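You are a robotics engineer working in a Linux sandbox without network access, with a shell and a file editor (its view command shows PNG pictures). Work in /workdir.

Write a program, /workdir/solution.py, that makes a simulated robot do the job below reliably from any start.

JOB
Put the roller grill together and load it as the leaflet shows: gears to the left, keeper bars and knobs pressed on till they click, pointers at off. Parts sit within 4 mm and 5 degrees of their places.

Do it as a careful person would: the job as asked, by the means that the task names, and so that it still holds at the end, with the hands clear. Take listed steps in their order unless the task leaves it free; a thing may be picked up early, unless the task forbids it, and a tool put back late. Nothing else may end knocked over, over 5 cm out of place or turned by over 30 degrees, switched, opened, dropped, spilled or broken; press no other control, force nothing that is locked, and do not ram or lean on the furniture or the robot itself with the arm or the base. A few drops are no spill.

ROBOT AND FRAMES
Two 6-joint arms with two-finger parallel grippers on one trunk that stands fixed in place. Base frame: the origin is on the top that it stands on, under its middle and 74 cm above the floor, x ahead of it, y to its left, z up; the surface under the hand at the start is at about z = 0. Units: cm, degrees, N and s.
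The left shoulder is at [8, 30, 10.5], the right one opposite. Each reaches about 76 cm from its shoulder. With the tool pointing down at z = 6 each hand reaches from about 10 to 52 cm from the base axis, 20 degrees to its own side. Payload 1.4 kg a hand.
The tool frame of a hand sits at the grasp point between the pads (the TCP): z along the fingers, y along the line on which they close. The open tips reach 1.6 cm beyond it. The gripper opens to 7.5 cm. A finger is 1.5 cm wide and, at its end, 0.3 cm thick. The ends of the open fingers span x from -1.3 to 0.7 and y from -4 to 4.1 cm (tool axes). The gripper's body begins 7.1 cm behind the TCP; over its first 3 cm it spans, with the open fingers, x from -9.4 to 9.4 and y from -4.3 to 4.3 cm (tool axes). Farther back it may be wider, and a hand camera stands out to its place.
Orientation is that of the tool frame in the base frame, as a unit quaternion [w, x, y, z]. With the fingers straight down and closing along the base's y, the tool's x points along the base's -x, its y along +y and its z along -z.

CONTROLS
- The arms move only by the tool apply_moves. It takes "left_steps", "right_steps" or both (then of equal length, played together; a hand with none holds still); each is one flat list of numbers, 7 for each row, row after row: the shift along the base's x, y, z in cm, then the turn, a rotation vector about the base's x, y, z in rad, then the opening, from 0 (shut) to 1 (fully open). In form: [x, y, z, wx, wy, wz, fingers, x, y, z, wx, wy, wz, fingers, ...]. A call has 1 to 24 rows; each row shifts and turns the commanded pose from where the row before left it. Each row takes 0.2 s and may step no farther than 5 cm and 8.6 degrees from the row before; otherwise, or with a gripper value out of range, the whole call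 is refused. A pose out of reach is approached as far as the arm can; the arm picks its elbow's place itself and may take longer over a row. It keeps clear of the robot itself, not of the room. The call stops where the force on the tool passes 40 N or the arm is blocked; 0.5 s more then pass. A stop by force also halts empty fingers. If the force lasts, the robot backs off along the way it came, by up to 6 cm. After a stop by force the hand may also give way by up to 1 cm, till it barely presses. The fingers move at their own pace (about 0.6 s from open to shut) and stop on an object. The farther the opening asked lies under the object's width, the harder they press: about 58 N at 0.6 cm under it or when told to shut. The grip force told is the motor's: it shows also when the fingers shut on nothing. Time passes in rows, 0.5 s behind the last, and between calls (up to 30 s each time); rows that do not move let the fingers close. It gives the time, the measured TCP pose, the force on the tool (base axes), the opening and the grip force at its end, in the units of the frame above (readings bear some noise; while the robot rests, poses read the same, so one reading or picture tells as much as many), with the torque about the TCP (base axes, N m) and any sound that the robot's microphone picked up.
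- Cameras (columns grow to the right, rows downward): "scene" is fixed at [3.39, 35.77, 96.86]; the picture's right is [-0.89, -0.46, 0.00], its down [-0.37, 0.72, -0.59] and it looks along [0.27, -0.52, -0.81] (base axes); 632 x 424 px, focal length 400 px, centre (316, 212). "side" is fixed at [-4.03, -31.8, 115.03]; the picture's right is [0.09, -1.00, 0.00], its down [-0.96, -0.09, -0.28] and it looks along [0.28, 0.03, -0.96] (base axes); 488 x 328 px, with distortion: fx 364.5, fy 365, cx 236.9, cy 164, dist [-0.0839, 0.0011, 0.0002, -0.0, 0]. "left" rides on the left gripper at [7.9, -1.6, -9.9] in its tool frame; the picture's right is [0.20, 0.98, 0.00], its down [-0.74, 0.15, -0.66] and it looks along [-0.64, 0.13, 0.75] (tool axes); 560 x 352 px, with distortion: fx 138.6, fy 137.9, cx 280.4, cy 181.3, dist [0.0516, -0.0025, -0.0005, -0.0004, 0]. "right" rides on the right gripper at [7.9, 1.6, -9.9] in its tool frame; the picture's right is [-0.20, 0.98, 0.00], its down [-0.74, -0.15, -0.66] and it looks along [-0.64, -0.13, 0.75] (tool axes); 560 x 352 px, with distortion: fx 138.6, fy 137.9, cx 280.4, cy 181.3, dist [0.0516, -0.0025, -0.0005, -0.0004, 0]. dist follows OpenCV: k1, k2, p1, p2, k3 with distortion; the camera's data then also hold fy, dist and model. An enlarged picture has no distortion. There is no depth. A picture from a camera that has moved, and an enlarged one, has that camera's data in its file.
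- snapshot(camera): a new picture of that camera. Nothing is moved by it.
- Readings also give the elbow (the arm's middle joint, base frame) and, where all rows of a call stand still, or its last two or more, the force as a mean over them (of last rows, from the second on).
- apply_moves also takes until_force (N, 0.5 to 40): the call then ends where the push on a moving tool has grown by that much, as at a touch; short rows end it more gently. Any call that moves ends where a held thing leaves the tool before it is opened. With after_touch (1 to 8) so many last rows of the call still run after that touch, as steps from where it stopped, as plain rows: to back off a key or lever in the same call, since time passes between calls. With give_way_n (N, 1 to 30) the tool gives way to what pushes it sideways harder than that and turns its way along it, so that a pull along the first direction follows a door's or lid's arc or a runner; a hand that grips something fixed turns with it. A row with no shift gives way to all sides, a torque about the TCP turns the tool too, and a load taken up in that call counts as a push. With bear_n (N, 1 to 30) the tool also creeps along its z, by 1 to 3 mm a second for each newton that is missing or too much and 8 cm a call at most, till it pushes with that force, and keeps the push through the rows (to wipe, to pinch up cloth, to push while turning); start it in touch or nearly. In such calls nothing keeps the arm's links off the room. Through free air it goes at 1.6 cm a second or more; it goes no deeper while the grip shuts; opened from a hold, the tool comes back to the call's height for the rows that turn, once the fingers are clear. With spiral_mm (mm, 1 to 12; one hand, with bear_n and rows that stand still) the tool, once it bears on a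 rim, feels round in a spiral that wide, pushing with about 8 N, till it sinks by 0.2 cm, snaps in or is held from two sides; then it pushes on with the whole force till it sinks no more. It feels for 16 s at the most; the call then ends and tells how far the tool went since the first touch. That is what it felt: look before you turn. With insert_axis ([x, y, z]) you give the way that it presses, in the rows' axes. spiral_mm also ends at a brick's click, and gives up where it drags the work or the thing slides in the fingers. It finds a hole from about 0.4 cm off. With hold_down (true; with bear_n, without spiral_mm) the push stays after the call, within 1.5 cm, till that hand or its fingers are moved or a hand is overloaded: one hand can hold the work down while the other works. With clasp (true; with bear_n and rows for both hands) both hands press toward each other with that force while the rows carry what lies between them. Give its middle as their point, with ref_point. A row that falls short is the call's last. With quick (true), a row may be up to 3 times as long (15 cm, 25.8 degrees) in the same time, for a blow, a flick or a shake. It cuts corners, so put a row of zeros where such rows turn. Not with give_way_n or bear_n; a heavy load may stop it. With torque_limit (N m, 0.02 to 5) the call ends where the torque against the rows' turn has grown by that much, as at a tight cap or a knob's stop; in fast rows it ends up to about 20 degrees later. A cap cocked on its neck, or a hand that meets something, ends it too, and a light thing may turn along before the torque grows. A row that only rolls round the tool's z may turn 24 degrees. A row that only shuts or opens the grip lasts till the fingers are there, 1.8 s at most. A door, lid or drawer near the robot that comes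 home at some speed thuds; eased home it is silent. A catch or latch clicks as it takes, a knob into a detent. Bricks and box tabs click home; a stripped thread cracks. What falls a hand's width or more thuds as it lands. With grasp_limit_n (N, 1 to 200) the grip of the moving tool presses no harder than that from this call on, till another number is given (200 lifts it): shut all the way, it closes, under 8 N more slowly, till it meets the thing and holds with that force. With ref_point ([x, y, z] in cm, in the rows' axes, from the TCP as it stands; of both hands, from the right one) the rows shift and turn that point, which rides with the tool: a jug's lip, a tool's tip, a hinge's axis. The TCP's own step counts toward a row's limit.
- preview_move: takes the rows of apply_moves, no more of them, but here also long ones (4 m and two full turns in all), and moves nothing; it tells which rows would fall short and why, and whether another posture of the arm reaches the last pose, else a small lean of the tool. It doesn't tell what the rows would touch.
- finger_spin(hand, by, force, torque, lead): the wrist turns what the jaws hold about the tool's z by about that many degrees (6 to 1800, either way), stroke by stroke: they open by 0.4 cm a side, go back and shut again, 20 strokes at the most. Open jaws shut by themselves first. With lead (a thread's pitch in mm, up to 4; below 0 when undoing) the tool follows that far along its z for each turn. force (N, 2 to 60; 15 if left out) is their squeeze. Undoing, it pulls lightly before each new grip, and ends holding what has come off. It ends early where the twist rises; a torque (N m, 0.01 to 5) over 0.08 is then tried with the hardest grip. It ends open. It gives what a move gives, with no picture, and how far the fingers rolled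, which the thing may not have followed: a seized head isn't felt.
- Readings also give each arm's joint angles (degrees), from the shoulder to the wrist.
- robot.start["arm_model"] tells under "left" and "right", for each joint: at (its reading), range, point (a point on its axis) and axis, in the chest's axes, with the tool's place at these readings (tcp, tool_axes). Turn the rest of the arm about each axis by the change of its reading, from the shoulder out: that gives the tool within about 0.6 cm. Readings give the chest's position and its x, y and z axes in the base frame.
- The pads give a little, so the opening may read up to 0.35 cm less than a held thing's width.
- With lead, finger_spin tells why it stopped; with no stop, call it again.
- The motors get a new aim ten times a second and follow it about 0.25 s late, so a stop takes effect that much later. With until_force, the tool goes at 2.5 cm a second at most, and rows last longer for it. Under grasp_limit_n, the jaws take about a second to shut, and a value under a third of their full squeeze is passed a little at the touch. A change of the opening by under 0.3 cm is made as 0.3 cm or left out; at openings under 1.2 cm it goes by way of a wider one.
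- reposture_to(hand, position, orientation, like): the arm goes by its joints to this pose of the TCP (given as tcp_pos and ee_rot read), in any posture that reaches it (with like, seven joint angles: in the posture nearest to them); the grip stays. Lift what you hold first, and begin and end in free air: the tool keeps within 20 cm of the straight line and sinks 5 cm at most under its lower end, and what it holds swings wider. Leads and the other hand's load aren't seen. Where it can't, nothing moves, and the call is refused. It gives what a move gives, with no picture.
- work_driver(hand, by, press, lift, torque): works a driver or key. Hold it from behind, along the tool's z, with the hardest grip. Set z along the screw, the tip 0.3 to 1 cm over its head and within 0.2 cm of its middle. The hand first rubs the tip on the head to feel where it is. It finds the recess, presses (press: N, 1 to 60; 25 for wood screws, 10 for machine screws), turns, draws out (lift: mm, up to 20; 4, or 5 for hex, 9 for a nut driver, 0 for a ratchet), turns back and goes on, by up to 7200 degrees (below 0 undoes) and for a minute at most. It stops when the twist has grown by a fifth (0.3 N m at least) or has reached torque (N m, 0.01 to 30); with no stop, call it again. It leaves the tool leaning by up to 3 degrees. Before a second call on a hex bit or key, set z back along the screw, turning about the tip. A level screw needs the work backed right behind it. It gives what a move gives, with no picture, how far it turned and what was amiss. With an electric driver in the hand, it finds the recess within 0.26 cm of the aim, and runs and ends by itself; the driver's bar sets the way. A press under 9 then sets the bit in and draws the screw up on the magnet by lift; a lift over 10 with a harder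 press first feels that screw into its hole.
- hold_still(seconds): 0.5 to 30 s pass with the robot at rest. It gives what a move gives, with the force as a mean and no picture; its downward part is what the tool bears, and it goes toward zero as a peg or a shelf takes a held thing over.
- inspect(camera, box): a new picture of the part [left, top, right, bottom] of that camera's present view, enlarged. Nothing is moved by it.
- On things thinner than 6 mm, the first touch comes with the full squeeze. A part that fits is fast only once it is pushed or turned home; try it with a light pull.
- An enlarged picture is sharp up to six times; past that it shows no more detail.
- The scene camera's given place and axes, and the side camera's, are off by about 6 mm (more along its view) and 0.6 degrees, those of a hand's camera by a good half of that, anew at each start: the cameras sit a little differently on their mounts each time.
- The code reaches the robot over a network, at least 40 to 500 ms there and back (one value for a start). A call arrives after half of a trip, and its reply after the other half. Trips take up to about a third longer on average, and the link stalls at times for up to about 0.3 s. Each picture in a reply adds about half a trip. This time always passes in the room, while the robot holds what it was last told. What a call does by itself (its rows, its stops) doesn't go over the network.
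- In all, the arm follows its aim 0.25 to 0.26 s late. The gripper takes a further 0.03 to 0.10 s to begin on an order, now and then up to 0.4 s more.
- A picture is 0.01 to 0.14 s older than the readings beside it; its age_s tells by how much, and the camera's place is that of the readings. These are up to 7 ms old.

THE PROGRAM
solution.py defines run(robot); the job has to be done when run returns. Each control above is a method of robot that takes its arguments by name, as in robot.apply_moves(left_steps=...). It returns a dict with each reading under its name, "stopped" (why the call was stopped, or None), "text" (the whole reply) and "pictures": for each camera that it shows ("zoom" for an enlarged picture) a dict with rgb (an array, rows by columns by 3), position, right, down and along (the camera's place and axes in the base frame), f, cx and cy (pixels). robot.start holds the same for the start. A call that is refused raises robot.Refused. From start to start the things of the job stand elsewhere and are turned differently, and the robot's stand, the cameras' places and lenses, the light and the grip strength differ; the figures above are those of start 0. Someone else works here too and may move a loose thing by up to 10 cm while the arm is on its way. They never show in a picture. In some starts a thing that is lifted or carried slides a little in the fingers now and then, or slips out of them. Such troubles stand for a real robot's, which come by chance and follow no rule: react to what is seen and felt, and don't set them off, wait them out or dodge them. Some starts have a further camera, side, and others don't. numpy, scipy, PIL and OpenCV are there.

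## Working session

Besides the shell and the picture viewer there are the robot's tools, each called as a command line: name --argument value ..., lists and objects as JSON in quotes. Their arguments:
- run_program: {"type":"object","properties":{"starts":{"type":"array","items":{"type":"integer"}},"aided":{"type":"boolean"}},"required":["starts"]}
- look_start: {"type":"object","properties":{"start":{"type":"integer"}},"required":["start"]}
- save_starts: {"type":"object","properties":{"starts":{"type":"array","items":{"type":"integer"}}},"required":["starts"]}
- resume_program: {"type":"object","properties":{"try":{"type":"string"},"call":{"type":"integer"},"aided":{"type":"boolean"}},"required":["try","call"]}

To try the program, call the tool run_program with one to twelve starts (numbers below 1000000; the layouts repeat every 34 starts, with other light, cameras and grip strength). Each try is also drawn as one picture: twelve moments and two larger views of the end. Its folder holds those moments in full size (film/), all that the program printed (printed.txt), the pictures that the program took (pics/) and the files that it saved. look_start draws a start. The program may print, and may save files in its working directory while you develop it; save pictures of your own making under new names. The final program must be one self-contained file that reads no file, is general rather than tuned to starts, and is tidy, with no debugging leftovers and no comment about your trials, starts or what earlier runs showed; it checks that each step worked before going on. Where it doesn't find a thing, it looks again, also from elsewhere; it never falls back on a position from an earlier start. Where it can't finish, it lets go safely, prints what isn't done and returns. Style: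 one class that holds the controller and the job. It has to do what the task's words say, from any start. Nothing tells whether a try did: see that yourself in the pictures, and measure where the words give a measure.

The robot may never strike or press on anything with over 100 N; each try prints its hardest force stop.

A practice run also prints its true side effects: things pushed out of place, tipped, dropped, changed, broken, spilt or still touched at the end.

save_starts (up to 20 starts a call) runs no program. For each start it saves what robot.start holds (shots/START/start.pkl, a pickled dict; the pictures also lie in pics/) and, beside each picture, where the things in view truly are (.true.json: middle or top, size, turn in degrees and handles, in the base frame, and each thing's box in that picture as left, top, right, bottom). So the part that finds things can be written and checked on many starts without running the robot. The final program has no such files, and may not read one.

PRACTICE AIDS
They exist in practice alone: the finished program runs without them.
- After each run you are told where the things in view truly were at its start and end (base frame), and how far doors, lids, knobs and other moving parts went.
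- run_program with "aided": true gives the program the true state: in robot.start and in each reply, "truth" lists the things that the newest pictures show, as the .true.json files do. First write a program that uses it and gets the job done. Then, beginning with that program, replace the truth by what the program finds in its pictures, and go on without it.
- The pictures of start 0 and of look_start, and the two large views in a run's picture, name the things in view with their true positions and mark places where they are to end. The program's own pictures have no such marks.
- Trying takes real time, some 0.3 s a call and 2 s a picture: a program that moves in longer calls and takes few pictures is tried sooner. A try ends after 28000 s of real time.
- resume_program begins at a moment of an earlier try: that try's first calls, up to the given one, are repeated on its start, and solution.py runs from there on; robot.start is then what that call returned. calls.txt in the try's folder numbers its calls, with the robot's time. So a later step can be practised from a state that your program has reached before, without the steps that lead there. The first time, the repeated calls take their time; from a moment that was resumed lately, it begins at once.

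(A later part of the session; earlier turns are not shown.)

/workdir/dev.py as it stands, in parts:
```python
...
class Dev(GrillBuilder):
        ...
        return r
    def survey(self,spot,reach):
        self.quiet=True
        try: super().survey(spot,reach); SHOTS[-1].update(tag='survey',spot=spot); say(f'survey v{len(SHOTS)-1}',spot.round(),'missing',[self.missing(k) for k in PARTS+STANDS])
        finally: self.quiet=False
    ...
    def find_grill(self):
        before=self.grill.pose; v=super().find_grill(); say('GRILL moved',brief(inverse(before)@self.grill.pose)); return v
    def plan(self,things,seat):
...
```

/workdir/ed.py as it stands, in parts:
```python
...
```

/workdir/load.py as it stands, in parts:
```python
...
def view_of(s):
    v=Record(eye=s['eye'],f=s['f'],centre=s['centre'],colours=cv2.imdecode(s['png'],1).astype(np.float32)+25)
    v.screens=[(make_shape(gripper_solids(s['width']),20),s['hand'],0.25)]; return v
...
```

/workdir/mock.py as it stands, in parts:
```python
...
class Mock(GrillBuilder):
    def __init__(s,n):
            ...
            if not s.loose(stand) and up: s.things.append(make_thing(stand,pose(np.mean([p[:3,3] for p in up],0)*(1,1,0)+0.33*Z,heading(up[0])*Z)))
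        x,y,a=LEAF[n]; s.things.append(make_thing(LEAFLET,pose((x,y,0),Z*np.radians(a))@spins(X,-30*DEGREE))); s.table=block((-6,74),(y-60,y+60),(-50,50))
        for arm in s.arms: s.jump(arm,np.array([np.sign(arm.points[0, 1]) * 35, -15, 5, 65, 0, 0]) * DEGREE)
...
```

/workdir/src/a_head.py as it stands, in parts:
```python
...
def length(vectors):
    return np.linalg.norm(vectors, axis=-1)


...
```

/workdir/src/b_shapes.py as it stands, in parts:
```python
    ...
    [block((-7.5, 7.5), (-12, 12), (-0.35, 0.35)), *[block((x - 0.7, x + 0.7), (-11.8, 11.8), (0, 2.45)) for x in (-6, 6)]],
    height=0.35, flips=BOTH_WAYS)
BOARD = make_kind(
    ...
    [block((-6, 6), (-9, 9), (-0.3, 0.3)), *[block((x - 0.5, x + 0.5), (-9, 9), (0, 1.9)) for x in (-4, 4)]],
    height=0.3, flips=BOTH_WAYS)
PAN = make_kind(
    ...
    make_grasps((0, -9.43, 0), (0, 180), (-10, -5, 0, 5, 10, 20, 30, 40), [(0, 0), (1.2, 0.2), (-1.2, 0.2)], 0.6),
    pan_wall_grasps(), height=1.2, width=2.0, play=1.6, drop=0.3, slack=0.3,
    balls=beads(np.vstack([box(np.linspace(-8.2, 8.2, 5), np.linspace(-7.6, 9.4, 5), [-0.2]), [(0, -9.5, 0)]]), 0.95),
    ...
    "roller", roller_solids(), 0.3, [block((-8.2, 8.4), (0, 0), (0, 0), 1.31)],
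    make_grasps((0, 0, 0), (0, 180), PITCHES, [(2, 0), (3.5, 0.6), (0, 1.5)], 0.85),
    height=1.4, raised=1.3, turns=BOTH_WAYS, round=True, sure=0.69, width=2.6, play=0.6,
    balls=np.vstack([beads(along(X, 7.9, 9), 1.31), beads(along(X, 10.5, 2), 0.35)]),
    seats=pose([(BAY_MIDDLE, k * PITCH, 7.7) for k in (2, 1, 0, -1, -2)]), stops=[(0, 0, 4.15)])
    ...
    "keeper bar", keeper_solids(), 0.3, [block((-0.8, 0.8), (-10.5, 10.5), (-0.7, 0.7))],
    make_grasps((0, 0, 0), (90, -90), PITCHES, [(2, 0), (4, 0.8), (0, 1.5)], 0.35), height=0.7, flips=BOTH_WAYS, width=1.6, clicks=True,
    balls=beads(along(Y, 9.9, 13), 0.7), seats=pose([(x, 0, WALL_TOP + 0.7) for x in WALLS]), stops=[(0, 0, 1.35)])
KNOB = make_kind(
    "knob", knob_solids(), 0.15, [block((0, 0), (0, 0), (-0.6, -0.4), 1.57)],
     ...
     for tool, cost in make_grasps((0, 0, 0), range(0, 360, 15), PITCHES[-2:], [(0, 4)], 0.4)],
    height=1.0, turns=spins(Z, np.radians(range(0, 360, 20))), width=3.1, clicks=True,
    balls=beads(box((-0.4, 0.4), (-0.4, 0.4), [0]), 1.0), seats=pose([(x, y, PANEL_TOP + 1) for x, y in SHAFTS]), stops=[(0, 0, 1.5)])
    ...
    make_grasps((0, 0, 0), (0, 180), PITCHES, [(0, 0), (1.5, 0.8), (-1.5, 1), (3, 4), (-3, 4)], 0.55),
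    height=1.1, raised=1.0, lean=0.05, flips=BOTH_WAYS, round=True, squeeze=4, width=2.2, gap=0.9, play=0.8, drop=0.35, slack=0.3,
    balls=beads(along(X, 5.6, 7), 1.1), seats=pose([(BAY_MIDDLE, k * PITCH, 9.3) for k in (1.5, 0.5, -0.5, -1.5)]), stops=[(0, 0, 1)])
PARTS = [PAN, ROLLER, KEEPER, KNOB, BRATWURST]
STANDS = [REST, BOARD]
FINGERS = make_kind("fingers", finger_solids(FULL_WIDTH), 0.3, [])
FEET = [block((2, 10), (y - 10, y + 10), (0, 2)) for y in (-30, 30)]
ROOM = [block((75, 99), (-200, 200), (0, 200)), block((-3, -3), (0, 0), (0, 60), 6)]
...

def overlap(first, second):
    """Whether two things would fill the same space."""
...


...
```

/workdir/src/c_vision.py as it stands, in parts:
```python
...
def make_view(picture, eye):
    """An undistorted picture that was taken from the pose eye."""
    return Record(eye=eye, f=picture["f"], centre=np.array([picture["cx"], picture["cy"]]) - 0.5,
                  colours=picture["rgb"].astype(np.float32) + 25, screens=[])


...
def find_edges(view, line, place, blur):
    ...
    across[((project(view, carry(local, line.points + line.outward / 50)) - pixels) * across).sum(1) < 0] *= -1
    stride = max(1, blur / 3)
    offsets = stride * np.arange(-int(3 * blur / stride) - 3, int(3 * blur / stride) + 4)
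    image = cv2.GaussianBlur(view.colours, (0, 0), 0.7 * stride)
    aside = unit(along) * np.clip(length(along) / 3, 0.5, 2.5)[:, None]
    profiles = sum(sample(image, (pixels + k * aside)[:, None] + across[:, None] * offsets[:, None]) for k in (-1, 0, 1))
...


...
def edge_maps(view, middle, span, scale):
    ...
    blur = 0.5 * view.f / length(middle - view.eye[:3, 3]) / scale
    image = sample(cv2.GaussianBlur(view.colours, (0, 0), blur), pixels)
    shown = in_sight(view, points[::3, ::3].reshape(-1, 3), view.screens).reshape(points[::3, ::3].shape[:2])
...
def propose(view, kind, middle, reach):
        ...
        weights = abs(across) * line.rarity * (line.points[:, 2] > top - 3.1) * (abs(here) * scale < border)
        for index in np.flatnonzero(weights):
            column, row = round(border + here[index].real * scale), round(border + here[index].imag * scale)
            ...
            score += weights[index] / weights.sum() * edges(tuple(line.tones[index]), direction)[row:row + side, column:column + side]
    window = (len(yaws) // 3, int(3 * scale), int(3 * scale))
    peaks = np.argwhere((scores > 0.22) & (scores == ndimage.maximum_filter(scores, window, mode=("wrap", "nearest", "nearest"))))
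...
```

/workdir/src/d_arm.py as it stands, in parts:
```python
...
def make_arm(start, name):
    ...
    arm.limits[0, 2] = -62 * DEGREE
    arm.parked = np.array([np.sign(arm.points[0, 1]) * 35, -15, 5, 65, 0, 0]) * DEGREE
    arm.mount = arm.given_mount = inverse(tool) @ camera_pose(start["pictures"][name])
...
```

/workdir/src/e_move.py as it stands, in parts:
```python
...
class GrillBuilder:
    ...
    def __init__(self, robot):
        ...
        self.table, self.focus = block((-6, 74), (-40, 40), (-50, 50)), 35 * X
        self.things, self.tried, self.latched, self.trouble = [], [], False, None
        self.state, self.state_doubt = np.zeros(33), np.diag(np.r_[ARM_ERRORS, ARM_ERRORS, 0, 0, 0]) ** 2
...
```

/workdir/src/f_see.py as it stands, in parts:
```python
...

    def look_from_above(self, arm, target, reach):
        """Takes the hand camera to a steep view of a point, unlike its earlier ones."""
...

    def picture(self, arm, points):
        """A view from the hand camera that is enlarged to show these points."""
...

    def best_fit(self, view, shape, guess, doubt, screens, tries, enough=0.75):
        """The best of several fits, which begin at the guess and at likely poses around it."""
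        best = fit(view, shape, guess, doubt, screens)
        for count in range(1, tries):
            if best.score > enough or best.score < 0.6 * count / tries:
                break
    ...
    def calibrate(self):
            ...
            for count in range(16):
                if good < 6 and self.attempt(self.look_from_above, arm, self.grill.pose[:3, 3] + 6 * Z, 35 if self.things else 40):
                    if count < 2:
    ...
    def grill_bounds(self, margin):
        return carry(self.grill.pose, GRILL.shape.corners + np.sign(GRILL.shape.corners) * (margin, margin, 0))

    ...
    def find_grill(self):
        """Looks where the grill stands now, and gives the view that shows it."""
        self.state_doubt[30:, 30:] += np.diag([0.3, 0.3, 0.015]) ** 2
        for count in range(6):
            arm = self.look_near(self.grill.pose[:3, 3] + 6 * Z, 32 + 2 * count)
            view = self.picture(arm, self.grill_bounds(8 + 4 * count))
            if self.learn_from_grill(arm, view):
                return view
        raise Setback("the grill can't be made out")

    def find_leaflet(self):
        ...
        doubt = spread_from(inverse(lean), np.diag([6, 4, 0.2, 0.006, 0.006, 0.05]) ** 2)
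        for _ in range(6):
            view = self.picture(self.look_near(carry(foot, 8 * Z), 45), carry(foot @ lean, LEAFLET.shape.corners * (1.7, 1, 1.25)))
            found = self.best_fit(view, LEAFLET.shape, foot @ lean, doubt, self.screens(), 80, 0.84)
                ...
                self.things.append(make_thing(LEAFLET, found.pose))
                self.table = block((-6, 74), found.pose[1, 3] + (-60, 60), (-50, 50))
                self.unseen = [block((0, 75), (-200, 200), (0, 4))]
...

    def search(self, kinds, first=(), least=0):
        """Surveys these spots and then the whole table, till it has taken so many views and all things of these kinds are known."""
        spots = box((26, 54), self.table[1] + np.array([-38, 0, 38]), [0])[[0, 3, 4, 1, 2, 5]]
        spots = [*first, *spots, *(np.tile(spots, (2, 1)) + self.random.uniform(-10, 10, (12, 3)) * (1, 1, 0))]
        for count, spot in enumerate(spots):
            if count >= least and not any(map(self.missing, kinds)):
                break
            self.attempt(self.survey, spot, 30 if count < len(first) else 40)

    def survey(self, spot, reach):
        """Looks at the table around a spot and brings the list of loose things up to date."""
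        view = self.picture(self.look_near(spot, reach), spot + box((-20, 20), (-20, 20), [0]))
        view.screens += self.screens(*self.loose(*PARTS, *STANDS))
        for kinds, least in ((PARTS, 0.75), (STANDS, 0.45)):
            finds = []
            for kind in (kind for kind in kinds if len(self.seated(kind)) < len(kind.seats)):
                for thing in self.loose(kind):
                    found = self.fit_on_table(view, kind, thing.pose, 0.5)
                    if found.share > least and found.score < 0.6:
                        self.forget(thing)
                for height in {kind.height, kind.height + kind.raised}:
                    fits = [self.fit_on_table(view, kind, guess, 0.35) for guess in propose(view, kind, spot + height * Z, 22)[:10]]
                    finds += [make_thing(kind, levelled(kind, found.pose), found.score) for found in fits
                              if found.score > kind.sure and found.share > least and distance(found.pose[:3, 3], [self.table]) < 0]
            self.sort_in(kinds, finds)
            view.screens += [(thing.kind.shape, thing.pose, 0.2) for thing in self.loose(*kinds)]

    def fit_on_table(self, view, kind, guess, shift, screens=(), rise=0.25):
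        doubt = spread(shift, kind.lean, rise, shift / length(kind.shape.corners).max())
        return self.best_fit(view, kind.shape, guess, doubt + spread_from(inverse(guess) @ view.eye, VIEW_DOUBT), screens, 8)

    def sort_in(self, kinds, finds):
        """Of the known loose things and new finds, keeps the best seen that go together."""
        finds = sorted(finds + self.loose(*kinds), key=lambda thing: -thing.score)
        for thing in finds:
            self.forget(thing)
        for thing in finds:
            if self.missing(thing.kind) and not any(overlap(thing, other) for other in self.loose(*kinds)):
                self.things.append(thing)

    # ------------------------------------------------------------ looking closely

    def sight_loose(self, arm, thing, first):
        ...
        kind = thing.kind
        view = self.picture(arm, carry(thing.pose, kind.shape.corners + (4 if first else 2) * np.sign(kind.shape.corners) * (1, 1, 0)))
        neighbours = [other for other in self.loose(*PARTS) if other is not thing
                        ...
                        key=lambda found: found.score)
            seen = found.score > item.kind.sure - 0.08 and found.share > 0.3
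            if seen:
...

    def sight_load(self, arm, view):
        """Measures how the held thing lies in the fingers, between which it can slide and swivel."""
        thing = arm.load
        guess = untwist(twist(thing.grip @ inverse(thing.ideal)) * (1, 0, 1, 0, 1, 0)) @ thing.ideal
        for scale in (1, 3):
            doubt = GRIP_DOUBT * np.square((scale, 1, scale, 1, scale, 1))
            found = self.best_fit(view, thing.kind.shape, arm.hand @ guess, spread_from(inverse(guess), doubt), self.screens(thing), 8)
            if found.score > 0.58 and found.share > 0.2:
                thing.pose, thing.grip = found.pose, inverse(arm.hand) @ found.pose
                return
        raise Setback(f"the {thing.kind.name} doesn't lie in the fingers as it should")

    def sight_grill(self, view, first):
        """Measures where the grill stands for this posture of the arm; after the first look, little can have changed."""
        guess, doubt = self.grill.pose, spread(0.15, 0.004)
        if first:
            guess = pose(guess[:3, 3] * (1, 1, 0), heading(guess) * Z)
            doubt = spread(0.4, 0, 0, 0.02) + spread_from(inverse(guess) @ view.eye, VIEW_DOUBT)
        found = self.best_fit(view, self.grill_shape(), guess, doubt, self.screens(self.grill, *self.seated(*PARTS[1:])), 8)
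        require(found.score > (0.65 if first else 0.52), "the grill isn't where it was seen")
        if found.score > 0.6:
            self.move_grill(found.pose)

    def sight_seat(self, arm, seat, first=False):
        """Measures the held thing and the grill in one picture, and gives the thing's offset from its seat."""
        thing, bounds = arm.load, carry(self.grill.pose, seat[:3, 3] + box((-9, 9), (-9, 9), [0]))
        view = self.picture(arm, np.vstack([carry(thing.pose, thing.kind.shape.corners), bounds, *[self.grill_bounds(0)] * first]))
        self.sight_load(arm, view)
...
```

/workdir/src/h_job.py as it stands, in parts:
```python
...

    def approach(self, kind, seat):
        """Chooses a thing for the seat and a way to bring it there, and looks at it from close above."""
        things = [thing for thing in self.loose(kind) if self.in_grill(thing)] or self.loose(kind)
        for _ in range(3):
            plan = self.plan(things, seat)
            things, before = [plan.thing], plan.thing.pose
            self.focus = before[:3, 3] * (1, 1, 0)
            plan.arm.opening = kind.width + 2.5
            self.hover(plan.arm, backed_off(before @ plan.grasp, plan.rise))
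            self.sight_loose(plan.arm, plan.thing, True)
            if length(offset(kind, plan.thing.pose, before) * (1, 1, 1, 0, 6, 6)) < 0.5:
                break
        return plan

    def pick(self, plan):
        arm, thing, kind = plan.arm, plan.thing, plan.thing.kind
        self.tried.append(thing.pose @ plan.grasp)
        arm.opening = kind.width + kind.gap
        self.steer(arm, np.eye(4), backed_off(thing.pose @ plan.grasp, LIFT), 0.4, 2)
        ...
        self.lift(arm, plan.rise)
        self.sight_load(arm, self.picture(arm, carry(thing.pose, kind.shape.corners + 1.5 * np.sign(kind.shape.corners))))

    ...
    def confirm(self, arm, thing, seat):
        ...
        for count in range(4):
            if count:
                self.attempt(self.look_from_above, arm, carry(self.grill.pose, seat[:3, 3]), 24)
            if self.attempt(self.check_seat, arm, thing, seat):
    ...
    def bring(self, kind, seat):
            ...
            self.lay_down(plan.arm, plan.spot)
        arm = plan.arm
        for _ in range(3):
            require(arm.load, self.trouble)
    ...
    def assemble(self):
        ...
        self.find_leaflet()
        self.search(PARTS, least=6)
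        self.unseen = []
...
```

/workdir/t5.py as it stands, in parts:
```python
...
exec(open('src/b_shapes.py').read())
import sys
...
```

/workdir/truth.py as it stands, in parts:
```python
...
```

```bash
cd /workdir && timeout 500 python t21.py; python - <<'E'
from truth import truth
for n in (11,0,14,18,26):
    tr=truth(n); print(n,[(t['centre'],t['yaw']) for t in tr.get('sausage board',[])],[(t['centre'],round(t['yaw'])) for t in tr['bratwurst']])
E
```

```text
drip pan 42 T [0.76 0.81 0.83 0.86] rb [-0.07  0.03  0.13] br [-0.09  0.48  0.82] | F 78 16 [0.69 0.75 0.8 ] rb [-0.08  0.07  0.3   0.76] br [-0.9  -0.09  0.42  0.82]
roller 226 T [0.68 0.73 0.76 0.81] rb [-0.02  0.06  0.58] br [-0.67  0.39  1.31] | F 86 35 [0.68 0.71 0.79] rb [-0.03  0.1   0.37  0.61] br [-1.66 -0.54  0.18  1.31]
keeper bar 84 T [0.73 0.8  0.83 0.85] rb [-0.07  0.09  0.2 ] br [-1.39 -0.7   0.2 ] | F 59 5 [0.68 0.73 0.79] rb [-0.06  0.28  0.44  0.5 ] br [-1.32 -0.64 -0.16  0.76]
knob 138 T [0.67 0.71 0.78 0.83] rb [-0.01  0.08  0.27] br [-1.23 -0.63  0.04] | F 8 0 [0.67 0.7  0.71] rb [-0.05  0.03  0.57  0.61] br [-0.81 -0.73 -0.38  0.08]
bratwurst 313 T [0.8  0.83 0.84 0.86] rb [0.45 0.67 0.88] br [-0.6  -0.01  0.27] | F 59 17 [0.71 0.76 0.85] rb [0.22 0.52 0.68 0.74] br [-1.26 -0.87 -0.16  0.74]
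roller rest 22 T [0.71 0.73 0.77 0.84] rb [-0.    0.18  0.52] br [-1.06 -0.08  0.72] | F 9 2 [0.68 0.75 0.77] rb [-0.02  0.11  0.27  0.38] br [-0.22 -0.09  0.26  0.52]
sausage board 7 T [0.73 0.79 0.81 0.83] rb [-0.04 -0.02 -0.01] br [-0.37  0.31  0.56] | F 8 3 [0.7  0.81 0.86] rb [-0.07  0.1   0.42  0.78] br [-0.88 -0.79  0.33  0.7 ]
11 [] [([31.0, -33.2, 1.1], 25), ([36.7, -7.0, 1.1], -103), ([43.8, -4.9, 1.1], 78), ([60.3, -24.0, 1.1], -2)]
0 [] [([33.0, -74.8, 1.1], -20), ([54.2, -69.1, 1.1], 164), ([57.6, -45.5, 2.1], 13), ([61.0, -57.0, 1.7], 120)]
14 [] [([33.1, -25.5, 1.1], 164), ([37.8, -2.4, 1.1], 75), ([52.5, -8.3, 2.1], 0), ([54.7, -24.6, 1.1], 160)]
18 [([53.9, -19.5, 1.1], 3.0)] [([43.0, -12.6, 1.1], 75), ([54.3, -26.1, 2.1], 3), ([56.3, -32.7, 1.1], -2), ([61.6, -17.2, 1.7], -2)]
26 [] [([46.3, -60.9, 1.1], -86), ([51.9, -57.1, 1.4], -79), ([53.8, -45.3, 2.1], -3), ([66.7, -54.0, 1.1], -99)]
```

```bash
cd /workdir && cp -r src old/src_0850 && cat > p2.py <<'E'
from ed import *
sub('src/a_head.py','    return np.linalg.norm(vectors, axis=-1)','    return np.sqrt(np.einsum("...i,...i", vectors, vectors))')
# --- vision speed
sub('src/c_vision.py','''    return Record(eye=eye, f=picture["f"], centre=np.array([picture["cx"], picture["cy"]]) - 0.5,
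                  colours=picture["rgb"].astype(np.float32) + 25, screens=[])''',
'''    colours = picture["rgb"].astype(np.float32) + 25
    return Record(eye=eye, f=picture["f"], centre=np.array([picture["cx"], picture["cy"]]) - 0.5, colours=colours, screens=[],
                  blurred=functools.cache(lambda width: cv2.GaussianBlur(colours, (0, 0), width)))''')
sub('src/c_vision.py','stride = max(1, blur / 3)','stride = max(1, round(blur / 1.5) / 2)')
sub('src/c_vision.py','    image = cv2.GaussianBlur(view.colours, (0, 0), 0.7 * stride)\n','    image = view.blurred(0.7 * stride)\n')
sub('src/c_vision.py','sample(cv2.GaussianBlur(view.colours, (0, 0), blur), pixels)','sample(view.blurred(blur), pixels)')
sub('load.py',"v=Record(eye=s['eye'],f=s['f'],centre=s['centre'],colours=cv2.imdecode(s['png'],1).astype(np.float32)+25)","v=make_view(dict(f=s['f'],cx=s['centre'][0]+.5,cy=s['centre'][1]+.5,rgb=cv2.imdecode(s['png'],1)),s['eye'])")
# --- kinds
sub('src/b_shapes.py','height=0.35, flips=BOTH_WAYS)','height=0.35, flips=BOTH_WAYS, sure=0.6)')
sub('src/b_shapes.py','height=0.3, flips=BOTH_WAYS)','height=0.3, flips=BOTH_WAYS, sure=0.6)')
sub('src/b_shapes.py','pan_wall_grasps(), height=1.2, width','pan_wall_grasps(), height=1.2, sure=0.76, width')
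sub('src/b_shapes.py','''(0, 1.5)], 0.85),
''','''(0, 1.5)], 0.85),
    make_grasps((0, 0, 0), (0, 180), PITCHES[3:], [(6, 4), (-6, 4)], 0.85),
''')
sub('src/b_shapes.py','''(0, 1.5)], 0.35), height=0.7, flips=BOTH_WAYS, width=1.6, clicks=True,''','''(0, 1.5)], 0.35),
    make_grasps((0, 0, 0), (90, -90), PITCHES[3:], [(7, 4), (-7, 4)], 0.35),
    height=0.7, flips=BOTH_WAYS, sure=0.74, width=1.6, clicks=True,''')
sub('src/b_shapes.py','np.radians(range(0, 360, 20))), width=3.1','np.radians(range(0, 360, 20))), sure=0.7, width=3.1')
sub('src/b_shapes.py','round=True, squeeze=4, width=2.2, gap=0.9, play=0.8, drop=0.35, slack=0.3,\n   ','round=True, sure=0.77, squeeze=4,\n    width=2.2, gap=0.9, play=0.8, drop=0.35, slack=0.3,\n   ')
sub('src/b_shapes.py','STANDS = [REST, BOARD]\n','STANDS = [REST, BOARD]\nRACKS = [(ROLLER, along(Y, 9.6, 5)), (BRATWURST, along(Y, 6.6, 4))]\n')
sub('src/b_shapes.py','''def overlap(first''','''def bounds(kind, place, margin):
    """The corners of a box around a thing, with a margin at its sides."""
    return carry(place, kind.shape.corners + np.sign(kind.shape.corners) * (margin, margin, min(margin, 1)))


def overlap(first''')
sub('src/d_arm.py','* 35, -15, 5, 65, 0, 0])','* 65, -8, 0, 65, 0, 0])')
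sub('mock.py','np.array([np.sign(arm.points[0, 1]) * 35, -15, 5, 65, 0, 0]) * DEGREE','arm.parked')
sub('mock.py','(y-60,y+60)','(y-50,y+50)')
cut('src/f_see.py','    def look_from_above','    def picture','''    def look_from_above(self, arm, points, reach):
        """Takes the hand camera to a steep view of these points past the fingers, unlike its earlier ones."""
        self.park(self.other(arm))
        count = 6000
        slants = self.random.normal(0, 0.45, (count, 3)) * (1, 1, 0)
        ranges = reach * self.random.uniform(0.8, 1.3, count)
        asides = self.random.normal(0, (0.22, 0.18, 0), (count, 3))
        sights = pose(points.mean(0), slants) @ spins(Z, self.random.uniform(-np.pi, np.pi, count)) @ pose(ranges[:, None] * Z, np.pi * X)
        tools = sights @ pose(vectors=asides + 0.25 * Y) @ pose(-arm.mount[:3, 3])
        angles, spare = angles_for(arm, tools)
        local = carry(inverse(tools @ arm.mount), points)
        beyond = np.abs(local[..., :2] / np.maximum(local[..., 2:], 1) + (0, 0.42)) - (1.55, 0.7)
        costs = 4 * length(slants) ** 2 + 3 * np.abs(np.log(ranges / reach)) + length(asides * (2, 3, 0)) ** 2
        costs += 30 * np.clip(beyond.max(-1), 0, 0.4).mean(-1) + 0.3 * length(angles - arm.angles)
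        costs += sum(3 * np.exp(-length((angles - past) * (2, 2, 2, 1.5, 1.5, 1)) ** 2) for past in arm.views[-8:])
        goals = angles[[index for index in np.argsort(costs) if spare[index] > 4 * DEGREE][:200]]
        self.travel(arm, goals[self.clearance(arm, goals, arm.opening, arm.load)[1].min(1) > 4][:3])
        arm.views.append(arm.angles)

    def look_near(self, points, reach):
        """Takes the camera of the nearer free arm to a view of these points, and gives that arm."""
        for arm in sorted(self.arms, key=lambda arm: length(arm.points[0] - points.mean(0))):
            if not arm.load and self.attempt(self.look_from_above, arm, points, reach):
                return arm
        raise self.trouble

''')
sub('src/f_see.py','''                if good < 6 and self.attempt(self.look_from_above, arm, self.grill.pose[:3, 3] + 6 * Z, 35 if self.things else 40):''',
'''                if good < 6 and self.attempt(self.look_from_above, arm, self.grill_bounds(0 if self.things else 10), 35 if self.things else 40):''')
sub('src/f_see.py','return carry(self.grill.pose, GRILL.shape.corners + np.sign(GRILL.shape.corners) * (margin, margin, 0))','return bounds(GRILL, self.grill.pose, margin)')
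sub('src/f_see.py','arm = self.look_near(self.grill.pose[:3, 3] + 6 * Z, 32 + 2 * count)','arm = self.look_near(self.grill_bounds(4), 32 + 2 * count)')
sub('src/f_see.py','''        for _ in range(6):
            view = self.picture(self.look_near(carry(foot, 8 * Z), 45), carry(foot @ lean, LEAFLET.shape.corners * (1.7, 1, 1.25)))''',
'''        for _ in range(8):
            arm = self.look_near(carry(foot @ lean, LEAFLET.shape.corners * (1.2, 1, 1)), 38)
            view = self.picture(arm, carry(foot @ lean, LEAFLET.shape.corners * (1.7, 1, 1.25)))''')
sub('src/f_see.py','(-60, 60)','(-50, 50)')
cut('src/f_see.py','    def search','    # ------------------------------------------------------------ looking closely','''    def search(self, kinds, first=(), least=0):
        """Surveys these spots and then the whole table, till it has taken so many views and all things of these kinds are known."""
        sides, middle = [(22, -38, 0), (52, -38, 0), (52, 32, 0), (22, 32, 0)], [(22, 0, 0), (52, 0, 0)]
        again = np.array([*sides, *middle, *sides, *sides, *middle]) + self.random.uniform(-8, 8, (16, 3)) * (1, 1, 0)
        for count, spot in enumerate([*first, *(np.vstack([sides, again]) + self.grill.pose[1, 3] * Y)]):
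            if count >= least and not any(map(self.missing, kinds)):
                break
            self.attempt(self.survey, spot, 30 if count < len(first) else 38, kinds if count < least else [])

    def survey(self, spot, reach, kinds):
        """Looks at the table around a spot: checks the loose things that are known, and seeks missing ones and those of these kinds."""
        region = spot + box(*[np.linspace(-reach / 2, reach / 2, 3)] * 2, [0])
        self.take_stock(self.picture(self.look_near(region, reach), spot + 1.15 * (region - spot)), spot, reach / 2 + 3, kinds)

    def take_stock(self, view, spot, reach, kinds):
        view.screens += self.screens(*self.loose(*PARTS, *STANDS))
        finds = []
        for thing in self.loose(*PARTS):
            found = self.fit_on_table(view, thing.kind, thing.pose, 0.5)
            if found.share > 0.75 and found.score < 0.6:
                self.forget(thing)
            finds.append((thing.kind, found))
        for kind in PARTS:
            if self.missing(kind) or any(kind is other for other in kinds):
                guesses = propose(view, kind, spot + (kind.height + kind.raised / 2) * Z, reach)[:5 + 2 * len(kind.seats)]
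                finds += [(kind, self.fit_on_table(view, kind, guess, 0.35, rise=0.2 + kind.raised / 2)) for guess in guesses]
        self.sort_in(PARTS, finds, 0.75)
        view.screens += [(thing.kind.shape, thing.pose, 0.2) for thing in self.loose(*PARTS)]
        finds = []
        for stand, (kind, racks) in zip(STANDS, RACKS):
            for thing, rack in itertools.product(self.loose(kind), racks):
                guess = pose(thing.pose[:3, 3] * (1, 1, 0), heading(thing.pose) * Z) @ pose(rack + stand.height * Z)
                finds.append((stand, self.fit_on_table(view, stand, guess, 0.4)))
        self.sort_in(STANDS, finds, 0.4)

    def fit_on_table(self, view, kind, guess, shift, screens=(), rise=0.25):
        doubt = spread(shift, kind.lean, rise, shift / length(kind.shape.corners).max())
        return self.best_fit(view, kind.shape, guess, doubt + spread_from(inverse(guess) @ view.eye, VIEW_DOUBT), screens, 5, kind.sure, 0.45)

    def sort_in(self, kinds, finds, least):
        """Of the known loose things and the finds that show by at least this share, keeps the best seen that go together."""
        things = self.loose(*kinds) + [make_thing(kind, levelled(kind, found.pose), found.score) for kind, found in finds
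                                       if found.score > kind.sure and found.share > least]
        for thing in things:
            self.forget(thing)
        for thing in sorted(things, key=lambda thing: thing.kind.sure - thing.score):
            if self.missing(thing.kind) and not any(overlap(thing, other) for other in self.loose(*kinds)):
                self.things.append(thing)

''')
sub('src/f_see.py','''tries, enough=0.75):
        """The best of several fits, which begin at the guess and at likely poses around it."""''','''tries, enough=0.75, least=0.0):
        """The best of several fits, which begin at the guess and at likely poses around it, as long as the score gives hope."""''')
sub('src/f_see.py','best.score < 0.6 * count / tries:','best.score < max(least, 0.6 * count / tries):')
sub('src/f_see.py','carry(thing.pose, kind.shape.corners + (4 if first else 2) * np.sign(kind.shape.corners) * (1, 1, 0)))','bounds(kind, thing.pose, 4 if first else 2))')
sub('src/f_see.py','seen = found.score > item.kind.sure - 0.08 and','seen = found.score > 0.62 and')
sub('src/h_job.py','self.search(PARTS, least=6)','self.search(PARTS, least=4)')
E
python p2.py && sed -i 's/carry(thing.pose, kind.shape.corners + 1.5 \* np.sign(kind.shape.corners))/bounds(kind, thing.pose, 1.5)/' src/h_job.py && python - <<'E'
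from ed import *
sub('dev.py',"def survey(self,spot,reach):","def survey(self,spot,reach,kinds):")
sub('dev.py',"super().survey(spot,reach);","super().survey(spot,reach,kinds);")
E
cat > t24.py <<'E'
from mock import *
from load import shots,view_of
import load
c=Mock(0); a=c.arms[0]
print(a.hand[:3,3], c.clearance(a,a.parked[None],7.5)[0][0].min(0),c.clearance(a,a.parked[None],7.5)[0][0].max(0),c.clearance(a,a.parked[None],7.5)[1].min(),np.degrees(a.limits))
for st in map(int,sys.argv[1:]):
    c=Mock(st%34); true=c.loose(*PARTS,*STANDS); S=shots(f'028_start{st}'); first=[i for i,s in enumerate(S) if s['tag']=='survey'][0]
    c.things=[make_thing(GRILL if n=='grill' else LEAFLET,p) for n,p,_ in S[first]['things']]; c.grill=c.things[0]; t0=time.time(); out=[]
    for i,s in enumerate(itertools.takewhile(lambda s:s['tag']=='survey',S[first:])):
        c.take_stock(view_of(s),s['spot'],22,PARTS if i<4 else [])
        ok=[any(t.kind is u.kind and length(t.pose[:2,3]-u.pose[:2,3])<2.2 for u in true) for t in c.loose(*PARTS)]
        out.append(f'{sum(ok)}'+'!'*(len(ok)-sum(ok)))
        if i>=3 and not any(map(c.missing,PARTS)): break
    print(st,*out,f'{time.time()-t0:.0f}s',[(t.kind.name[:4],round(float(t.score),2),[round(float(length(t.pose[:2,3]-u.pose[:2,3])),1) for u in true if u.kind is t.kind]) for t in c.loose(*STANDS)],flush=True)
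E
(python t24.py 170 171 172 173 174 175 > a.txt &  python t24.py 176 177 178 179 180 > b.txt; wait); cat a.txt; tail -5 b.txt
```

```text
[19.15 58.23 23.47] [ 5.28 28.48 15.75] [25.32 63.48 46.02] 9.982596748121951 [[-173.  -88.  -62.  -88.  -88. -118.]
 [ 148.  118.   85.   88.   88.  118.]]
170 3 5 5 5 10 11 11 12 12 12 12 12 12 12 12 11! 11! 11! 113s [('saus', 0.86, [6.8]), ('roll', 0.77, [0.5])]
171 3 5 5 5 8 11 13 13 13 13 13 14 91s [('roll', 0.83, [0.6]), ('saus', 0.79, [5.1])]
172 3 6 6 6 6! 9! 9! 9! 9! 12 12 13 14 83s [('saus', 0.86, [0.6]), ('roll', 0.82, [0.1])]
173 2 5 5 5 7 11 12 13 13 14 81s [('saus', 0.84, [4.3]), ('roll', 0.84, [0.3])]
174 2 6 6 6 7 11 12 12 12 13 13 73s [('saus', 0.86, [3.1]), ('roll', 0.78, [0.3])]
175 2 6 6 6 6 9 9 9 9 9 10 11 12 13 13 14 115s [('saus', 0.86, [2.3]), ('roll', 0.82, [1.0])]
176 1 5 5 5 8 9 11 11 11 11 12 13 13 13 13 14 107s [('saus', 0.86, [4.7]), ('roll', 0.84, [0.5])]
177 3 5 5 5 8 10 10 11 11 12 13 13 14 89s [('saus', 0.85, [0.9]), ('roll', 0.84, [0.6])]
178 2 5 5 5 5 9 10 11 11 14 67s [('saus', 0.86, [2.5]), ('roll', 0.61, [1.1])]
179 2 3 3 3 3 7 7 10 10 10 11 11 11 11 11 11 12 12 148s [('saus', 0.87, [2.3]), ('roll', 0.8, [0.4])]
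180 3 6 6 6 8 10 11 11 11 11 11 14 81s [('saus', 0.85, [3.2]), ('roll', 0.78, [0.1])]
```

```bash
cd /workdir && python -m cProfile -o /tmp/p.out t24.py 178 | tail -1 && python - <<'E'
import pstats
p=pstats.Stats('/tmp/p.out')
r=sorted(((v[3],v[2],k[2],v[0]) for k,v in p.stats.items()),reverse=True)
print([(n,round(t,1),round(o,1),c) for t,o,n,c in r[:36]])
E
```

```text
178 2 5 5 5 5 9 10 11 11 14 74s [('saus', 0.86, [2.5]), ('roll', 0.61, [1.1])]
[('<built-in method builtins.exec>', 78.7, 0.1, 1), ('<module>', 78.7, 0.0, 1), ('take_stock', 74.1, 0.1, 10), ('propose', 45.3, 25.5, 35), ('fit_on_table', 28.6, 0.0, 554), ('best_fit', 28.4, 0.1, 554), ('fit', 28.0, 2.6, 1225), ('find_edges', 11.5, 2.4, 4623), ('seen_outline', 7.8, 0.2, 2313), ('hidden', 6.9, 3.8, 16006), ('outline', 6.5, 1.8, 4973), ('edges', 6.2, 3.8, 1607), ("<method 'reduce' of 'numpy.ufunc' objects>", 5.1, 5.1, 538387), ('in_sight', 4.8, 0.4, 2348), ("<method 'sum' of 'numpy.ndarray' objects>", 4.1, 0.4, 420571), ('_find_and_load', 4.0, 0.0, 2), ('_find_and_load_unlocked', 4.0, 0.0, 2), ('_load_unlocked', 4.0, 0.0, 2), ('exec_module', 4.0, 0.0, 2), ('_call_with_frames_removed', 4.0, 0.0, 6), ('<built-in method builtins.sum>', 3.8, 0.2, 4643), ('length', 3.7, 1.1, 109153), ('_sum', 3.6, 0.3, 420571), ('<genexpr>', 3.6, 1.8, 18492), ('<module>', 3.1, 0.0, 1), ('maximum_filter', 2.8, 0.0, 35), ('_min_or_max_filter', 2.8, 0.0, 35), ('maximum_filter1d', 2.8, 0.0, 105), ('<built-in method scipy.ndimage._nd_image.min_or_max_filter1d>', 2.8, 2.8, 105), ('einsum', 2.5, 0.1, 115837), ('<built-in method numpy._core._multiarray_umath.c_einsum>', 2.4, 2.4, 115837), ('<built-in method builtins.round>', 2.3, 2.3, 1109899), ('sample', 1.9, 0.1, 13904), ('twist', 1.8, 0.7, 4623), ('<remap>', 1.7, 1.7, 13904), ('_handle_fromlist',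 1.6, 0.0, 45)]
```

```bash
cd /workdir && cat > p3.py <<'E'
from ed import *
cut('src/c_vision.py','        for index in np.flatnonzero(weights):','    window =','''        corners = np.round(border + np.c_[here.real, here.imag] * scale).astype(int)
        directions = np.round(np.angle(across) / SECTOR).astype(int) % round(2 * np.pi / SECTOR)
        for weight, (column, row), direction, tone in zip(*(item.tolist() for item in (weights / weights.sum(), corners, directions, line.tones))):
            if weight:
                score += weight * edges(tuple(tone), direction)[row:row + side, column:column + side]
''')
cut('src/f_see.py','    def sight_load','    def sight_seat','''    def sight_load(self, arm, view):
        """Measures how the held thing lies in the fingers, between which it can slide and swivel."""
        thing = arm.load
        guess, unchanged = untwist(twist(thing.grip @ inverse(thing.ideal)) * (1, 0, 1, 0, 1, 0)) @ thing.ideal, False
        for scale in (1, 3):
            doubt = GRIP_DOUBT * np.square((scale, 1, scale, 1, scale, 1))
            found = self.best_fit(view, thing.kind.shape, arm.hand @ guess, spread_from(inverse(guess), doubt), self.screens(thing), 8)
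            if found.score > 0.58 and found.share > 0.2:
                thing.pose, thing.grip = found.pose, inverse(arm.hand) @ found.pose
                return
            unchanged |= found.share < 0.3 or (found.score > 0.48 and length(found.pose[:3, 3] - thing.pose[:3, 3]) < 0.4)
        require(unchanged, f"the {thing.kind.name} doesn't lie in the fingers as it should")

    def sight_grill(self, view, first):
        """Measures where the grill stands for this posture of the arm; after the first look, little can have changed."""
        guess, doubt = self.grill.pose, spread(0.15, 0.004)
        if first:
            guess = pose(guess[:3, 3] * (1, 1, 0), heading(guess) * Z)
            doubt = spread(0.4, 0, 0, 0.02) + spread_from(inverse(guess) @ view.eye, VIEW_DOUBT)
        found = self.best_fit(view, self.grill_shape(), guess, doubt, self.screens(self.grill, *self.seated(*PARTS[1:])), 8)
        require(found.score > (0.52 if self.grill_known else 0.64), "the grill isn't where it was seen")
        self.grill_known = True
        if found.score > (0.52 if first else 0.6):
            self.move_grill(found.pose)

''')
sub('src/f_see.py','''            if self.learn_from_grill(arm, view):
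                return view
''','''            if self.learn_from_grill(arm, view):
                self.grill_known = True
                return
''')
sub('src/f_see.py','"""Looks where the grill stands now, and gives the view that shows it."""','"""Looks where the grill stands now."""')
sub('src/e_move.py','self.things, self.tried, self.latched, self.trouble = [], [], False, None','self.things, self.tried, self.trouble = [], [], None\n        self.latched = self.grill_known = False')
cut('src/h_job.py','    def approach','    def pick','''    def approach(self, kind, seat):
        """Chooses a thing for the seat and a way to bring it there, and looks at it from close above."""
        things = [thing for thing in self.loose(kind) if self.in_grill(thing)] or self.loose(kind)
        for _ in range(9):
            plan = self.plan(things, seat)
            arm, before = plan.arm, plan.thing.pose
            arm.opening, tool, self.focus = kind.width + 2.5, before @ plan.grasp, before[:3, 3] * (1, 1, 0)
            descent = angles_for(arm, backed_off(tool, np.linspace(plan.rise, 0, 7)[:, None]))[0]
            if not (self.attempt(self.hover, arm, backed_off(tool, plan.rise)) and self.allowed(arm, descent)):
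                self.tried += [tool] * 4
                continue
            things = [plan.thing]
            self.sight_loose(arm, plan.thing, True)
            if length(offset(kind, plan.thing.pose, before) * (1, 1, 1, 0, 6, 6)) < 0.5:
                return plan
        raise Setback(f"no hand gets at the {kind.name}")

''')
sub('src/h_job.py','''        arm = plan.arm
        for _ in range(3):''','''        arm, self.grill_known = plan.arm, False
        for _ in range(3):''')
sub('src/h_job.py','''            if count:
                self.attempt(self.look_from_above, arm, carry(self.grill.pose, seat[:3, 3]), 24)''','''            if count == 2:
                self.attempt(self.find_grill)
            if count:
                self.attempt(self.look_from_above, arm, bounds(thing.kind, self.grill.pose @ seat, 2), 22)''')
sub('src/f_see.py','''        thing, bounds = arm.load, carry(self.grill.pose, seat[:3, 3] + box((-9, 9), (-9, 9), [0]))
        view = self.picture(arm, np.vstack([carry(thing.pose, thing.kind.shape.corners), bounds, *[self.grill_bounds(0)] * first]))''',
'''        thing, region = arm.load, carry(self.grill.pose, seat[:3, 3] + box((-9, 9), (-9, 9), [0]))
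        view = self.picture(arm, np.vstack([bounds(thing.kind, thing.pose, 0), region, *[self.grill_bounds(0)] * first]))''')
sub('dev.py',"v=super().find_grill(); say('GRILL moved',brief(inverse(before)@self.grill.pose)); return v","super().find_grill(); say('GRILL moved',brief(inverse(before)@self.grill.pose))")
E
python p3.py && for s in 170 171 173 174 175 176 177 178 180; do awk '/PLAN/{k=($3=="knob")} k&&/snap/{f=1} f&&/ seat /{print FILENAME,$0; f=0}' runs/028_start$s/log.txt | cut -c15-; done; python -c "
from truth import truth
print(truth(3)['dial knob'][0], truth(3)['roller grill'][0])"
```

```text
170/log.txt [575]  seat [0.13 0.15 -0.13 -1.7 2 0]
170/log.txt [614]  seat [0.02 0.19 -0.09 -0.3 0 0.3]
171/log.txt [506]  seat [-0.1 0.21 -0.1 -0.4 0.4 0.4]
171/log.txt [575]  seat [-0.04 -0.12 -0.08 -1.2 -0.1 0]
173/log.txt [549]  seat [0.09 0.12 -0.08 -0.6 0.7 0.1]
173/log.txt [592]  seat [0.06 0.1 0.13 3.7 -2.2 -0.2]
174/log.txt [547]  seat [0.06 0.24 -0.23 1 -0 0.1]
174/log.txt [605]  seat [0.13 0 -0.21 -1 1.1 -0.1]
175/log.txt [572]  seat [0 0.09 0.09 -0.1 -1 -0.2]
175/log.txt [665]  seat [-0.17 0.1 -0.15 2.2 4.7 0.7]
176/log.txt [538]  seat [0.14 0.17 -0.11 -0.5 1 0.1]
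176/log.txt [613]  seat [0.22 0.22 -0.24 -2.9 2.2 0.4]
177/log.txt [819]  seat [-0.06 0.15 -0.23 -0.8 -0.2 0.4]
177/log.txt [1040]  seat [0.02 0.04 -0.16 -0.6 -0 0.1]
178/log.txt [578]  seat [-0.17 -0.1 -0.14 0.7 -0.2 -0.3]
178/log.txt [694]  seat [0.01 -0.29 -0.17 1.8 -1.1 0.2]
178/log.txt [759]  seat [-0 -0.03 0.07 -0.9 -1.7 0.3]
180/log.txt [731]  seat [-0.12 0.12 -0.08 -1.5 0.9 0.1]
180/log.txt [791]  seat [-0.03 0.14 -0.23 -1.6 1 0.4]
{'name': 'dial knob', 'centre': [55.4, 10.3, 1.0], 'size': [3.2, 3.2, 2.0], 'yaw': -98.0, 'tilt': 0, 'foot_top_z': [0.0, 2.0], 'box': [165, 177, 188, 195]} {'name': 'roller grill', 'centre': [35.7, -18.5, 5.6], 'size': [29.6, 21.0, 11.1], 'yaw': -91.0, 'tilt': 0, 'foot_top_z': [0.0, 11.1], 'box': [-44, 25, 49, 149]}
```

```bash
cd /workdir && cat > t25.py <<'E'
from load import *
import re
C={170:(575,614),171:(506,575),173:(549,592),174:(547,605),175:(572,665),176:(538,613),177:(819,1040),178:(578,694,759),180:(731,791)}
D=[]
for st,calls in C.items():
    S=shots(f'028_start{st}')
    for c in calls:
        s=[s for s in S if s['call']==c][0]; k=[f for f in s['fits'] if f['name']=='knob'][-1]; g=[f for f in s['fits'] if f['name']=='grill'][-1]
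        seat=min((g['pose']@x for x in KNOB.seats),key=lambda p:length(p[:3,3]-k['pose'][:3,3]))
        e=k['pose'][:3,3]-seat[:3,3]; ray=unit(seat[:3,3]-s['eye'][:3,3]); h=unit(ray*(1,1,0)); side=np.cross(Z,h); up=np.cross(ray,side)
        print(st,c,'ray/side/up',np.array([e@ray,e@side,e@up]),'h,z',np.array([e@h,e[2]]),'slant',int(np.degrees(np.arccos(-ray[2]))),'f',int(s['f']),'sc %.2f %.2f'%(k['score'],g['score']),'gshare %.2f'%g['share'])
        D.append((st,c,s,k,g))
pickle.dump(D,open('/tmp/knobs.pkl','wb'))
E
python t25.py
```

```text
170 575 ray/side/up [ 0.24 -0.01 -0.02] h,z [ 0.2  -0.13] slant 63 f 228 sc 0.79 0.75 gshare 0.56
170 614 ray/side/up [ 0.21  0.01 -0.01] h,z [ 0.19 -0.09] slant 65 f 163 sc 0.84 0.79 gshare 0.68
171 506 ray/side/up [0.25 0.01 0.03] h,z [ 0.23 -0.1 ] slant 59 f 197 sc 0.81 0.72 gshare 0.32
171 575 ray/side/up [-0.03 -0.01 -0.15] h,z [-0.13 -0.08] slant 45 f 211 sc 0.82 0.77 gshare 0.58
173 549 ray/side/up [ 0.17 -0.04 -0.02] h,z [ 0.15 -0.08] slant 68 f 173 sc 0.75 0.74 gshare 0.49
173 592 ray/side/up [ 0.08 -0.01  0.16] h,z [0.12 0.13] slant 76 f 176 sc 0.72 0.76 gshare 0.67
174 547 ray/side/up [ 0.34 -0.03 -0.05] h,z [ 0.25 -0.23] slant 54 f 165 sc 0.81 0.76 gshare 0.42
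174 605 ray/side/up [ 0.23 -0.01 -0.09] h,z [ 0.14 -0.21] slant 54 f 180 sc 0.76 0.78 gshare 0.49
175 572 ray/side/up [0.01 0.08 0.09] h,z [0.03 0.09] slant 74 f 174 sc 0.60 0.72 gshare 0.64
175 665 ray/side/up [-0.16  0.02 -0.18] h,z [-0.2  -0.15] slant 79 f 172 sc 0.60 0.73 gshare 0.67
176 538 ray/side/up [ 0.23 -0.07 -0.01] h,z [ 0.2  -0.12] slant 62 f 181 sc 0.81 0.76 gshare 0.47
176 613 ray/side/up [ 0.39 -0.05 -0.07] h,z [ 0.31 -0.24] slant 61 f 202 sc 0.78 0.76 gshare 0.64
177 819 ray/side/up [ 0.27 -0.01 -0.06] h,z [ 0.16 -0.23] slant 47 f 220 sc 0.81 0.72 gshare 0.28
177 1040 ray/side/up [ 0.14 -0.02 -0.09] h,z [ 0.04 -0.16] slant 44 f 202 sc 0.85 0.78 gshare 0.55
178 578 ray/side/up [0.24 0.03 0.  ] h,z [ 0.2  -0.14] slant 54 f 239 sc 0.79 0.62 gshare 0.50
178 694 ray/side/up [ 0.22 -0.05 -0.02] h,z [ 0.17 -0.14] slant 54 f 236 sc 0.79 0.60 gshare 0.48
178 759 ray/side/up [0.03 0.04 0.02] h,z [0.03 0.01] slant 77 f 217 sc 0.69 0.54 gshare 0.37
180 731 ray/side/up [ 0.18 -0.03 -0.  ] h,z [ 0.17 -0.08] slant 65 f 193 sc 0.78 0.63 gshare 0.31
180 791 ray/side/up [ 0.27  0.   -0.05] h,z [ 0.14 -0.23] slant 43 f 187 sc 0.84 0.74 gshare 0.48
```

```bash
cd /workdir && cat > t26.py <<'E'
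from load import *
D=pickle.load(open('/tmp/knobs.pkl','rb')); last=None; ims=[]
for st,c,s,k,g in D:
    if st!=last: S=shots(f'028_start{st}'); last=st
    i=[j for j,q in enumerate(S) if q['call']==c][0]; row=[]
    for j in range(i,i-14,-1):
        q=S[j]; ks=[f for f in q['fits'] if f['name']=='knob']
        if not ks or q['width']>3.5: break
        p=(inverse(q['eye'])@ks[-1]['pose'])[:3,3]; row.append(f"{int(q['f'])}:{length(p):.2f}")
    print(st,c,*row[::-1][:9])
    if (st,c) in((170,575),(174,547),(175,665),(177,1040)):
        for q in (S[j+1],S[i-1]):
            v=view_of(q); im=None
            for f in q['fits']: im=overlay(v,KINDS[f['name']],f['pose'],im=im)
            ims.append(im)
cv2.imwrite('m.png',np.vstack([np.hstack([cv2.resize(x,(560,352)) for x in ims[k:k+2]]) for k in range(0,len(ims),2)]))
E
python t26.py
```

```text
170 575 469:13.70 219:13.75 260:13.67 256:13.72 228:13.76
170 614 529:13.92 176:13.92 190:14.00 178:14.03 179:14.06 163:14.09
171 506 474:14.20 157:14.27 249:14.28 236:14.28 197:14.27
171 575 473:13.91 232:14.13 239:14.21 238:14.04 236:13.82 240:13.76 239:13.76 211:13.74
173 549 498:13.25 157:13.26 181:13.29 178:13.29 173:13.31
173 592 529:13.14 173:13.18 177:13.22 176:13.09 174:13.11 176:13.11
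174 547 180:13.80 216:13.76 200:13.74 165:13.71
174 605 482:13.65 233:13.69 222:13.73 214:13.70 206:13.64 209:13.70 206:13.64 211:13.79 180:13.76
175 572 478:13.49 182:13.41 182:13.24 179:13.28 174:13.32
175 665 182:13.38 176:13.21 175:13.17 172:13.12
176 538 492:13.56 173:13.70 199:13.60 185:13.58 181:13.61
176 613 260:13.75 260:13.72 256:13.78 256:13.70 245:13.69 202:13.78
177 819 441:13.86 157:13.89 253:13.92 247:13.86 248:13.86 220:13.83
177 1040 210:14.10 257:14.16 248:14.10 244:13.92 236:13.91 202:13.90
178 578 222:15.29 253:15.33 250:15.30 239:15.35
178 694 460:14.20 215:14.31 248:14.28 249:14.23 236:14.27
178 759 167:13.78 258:13.72 271:13.66 217:13.68
180 731 475:13.30 157:13.39 201:13.37 197:13.32 193:13.33
180 791 455:13.37 204:13.51 242:13.51 224:13.50 187:13.45
```

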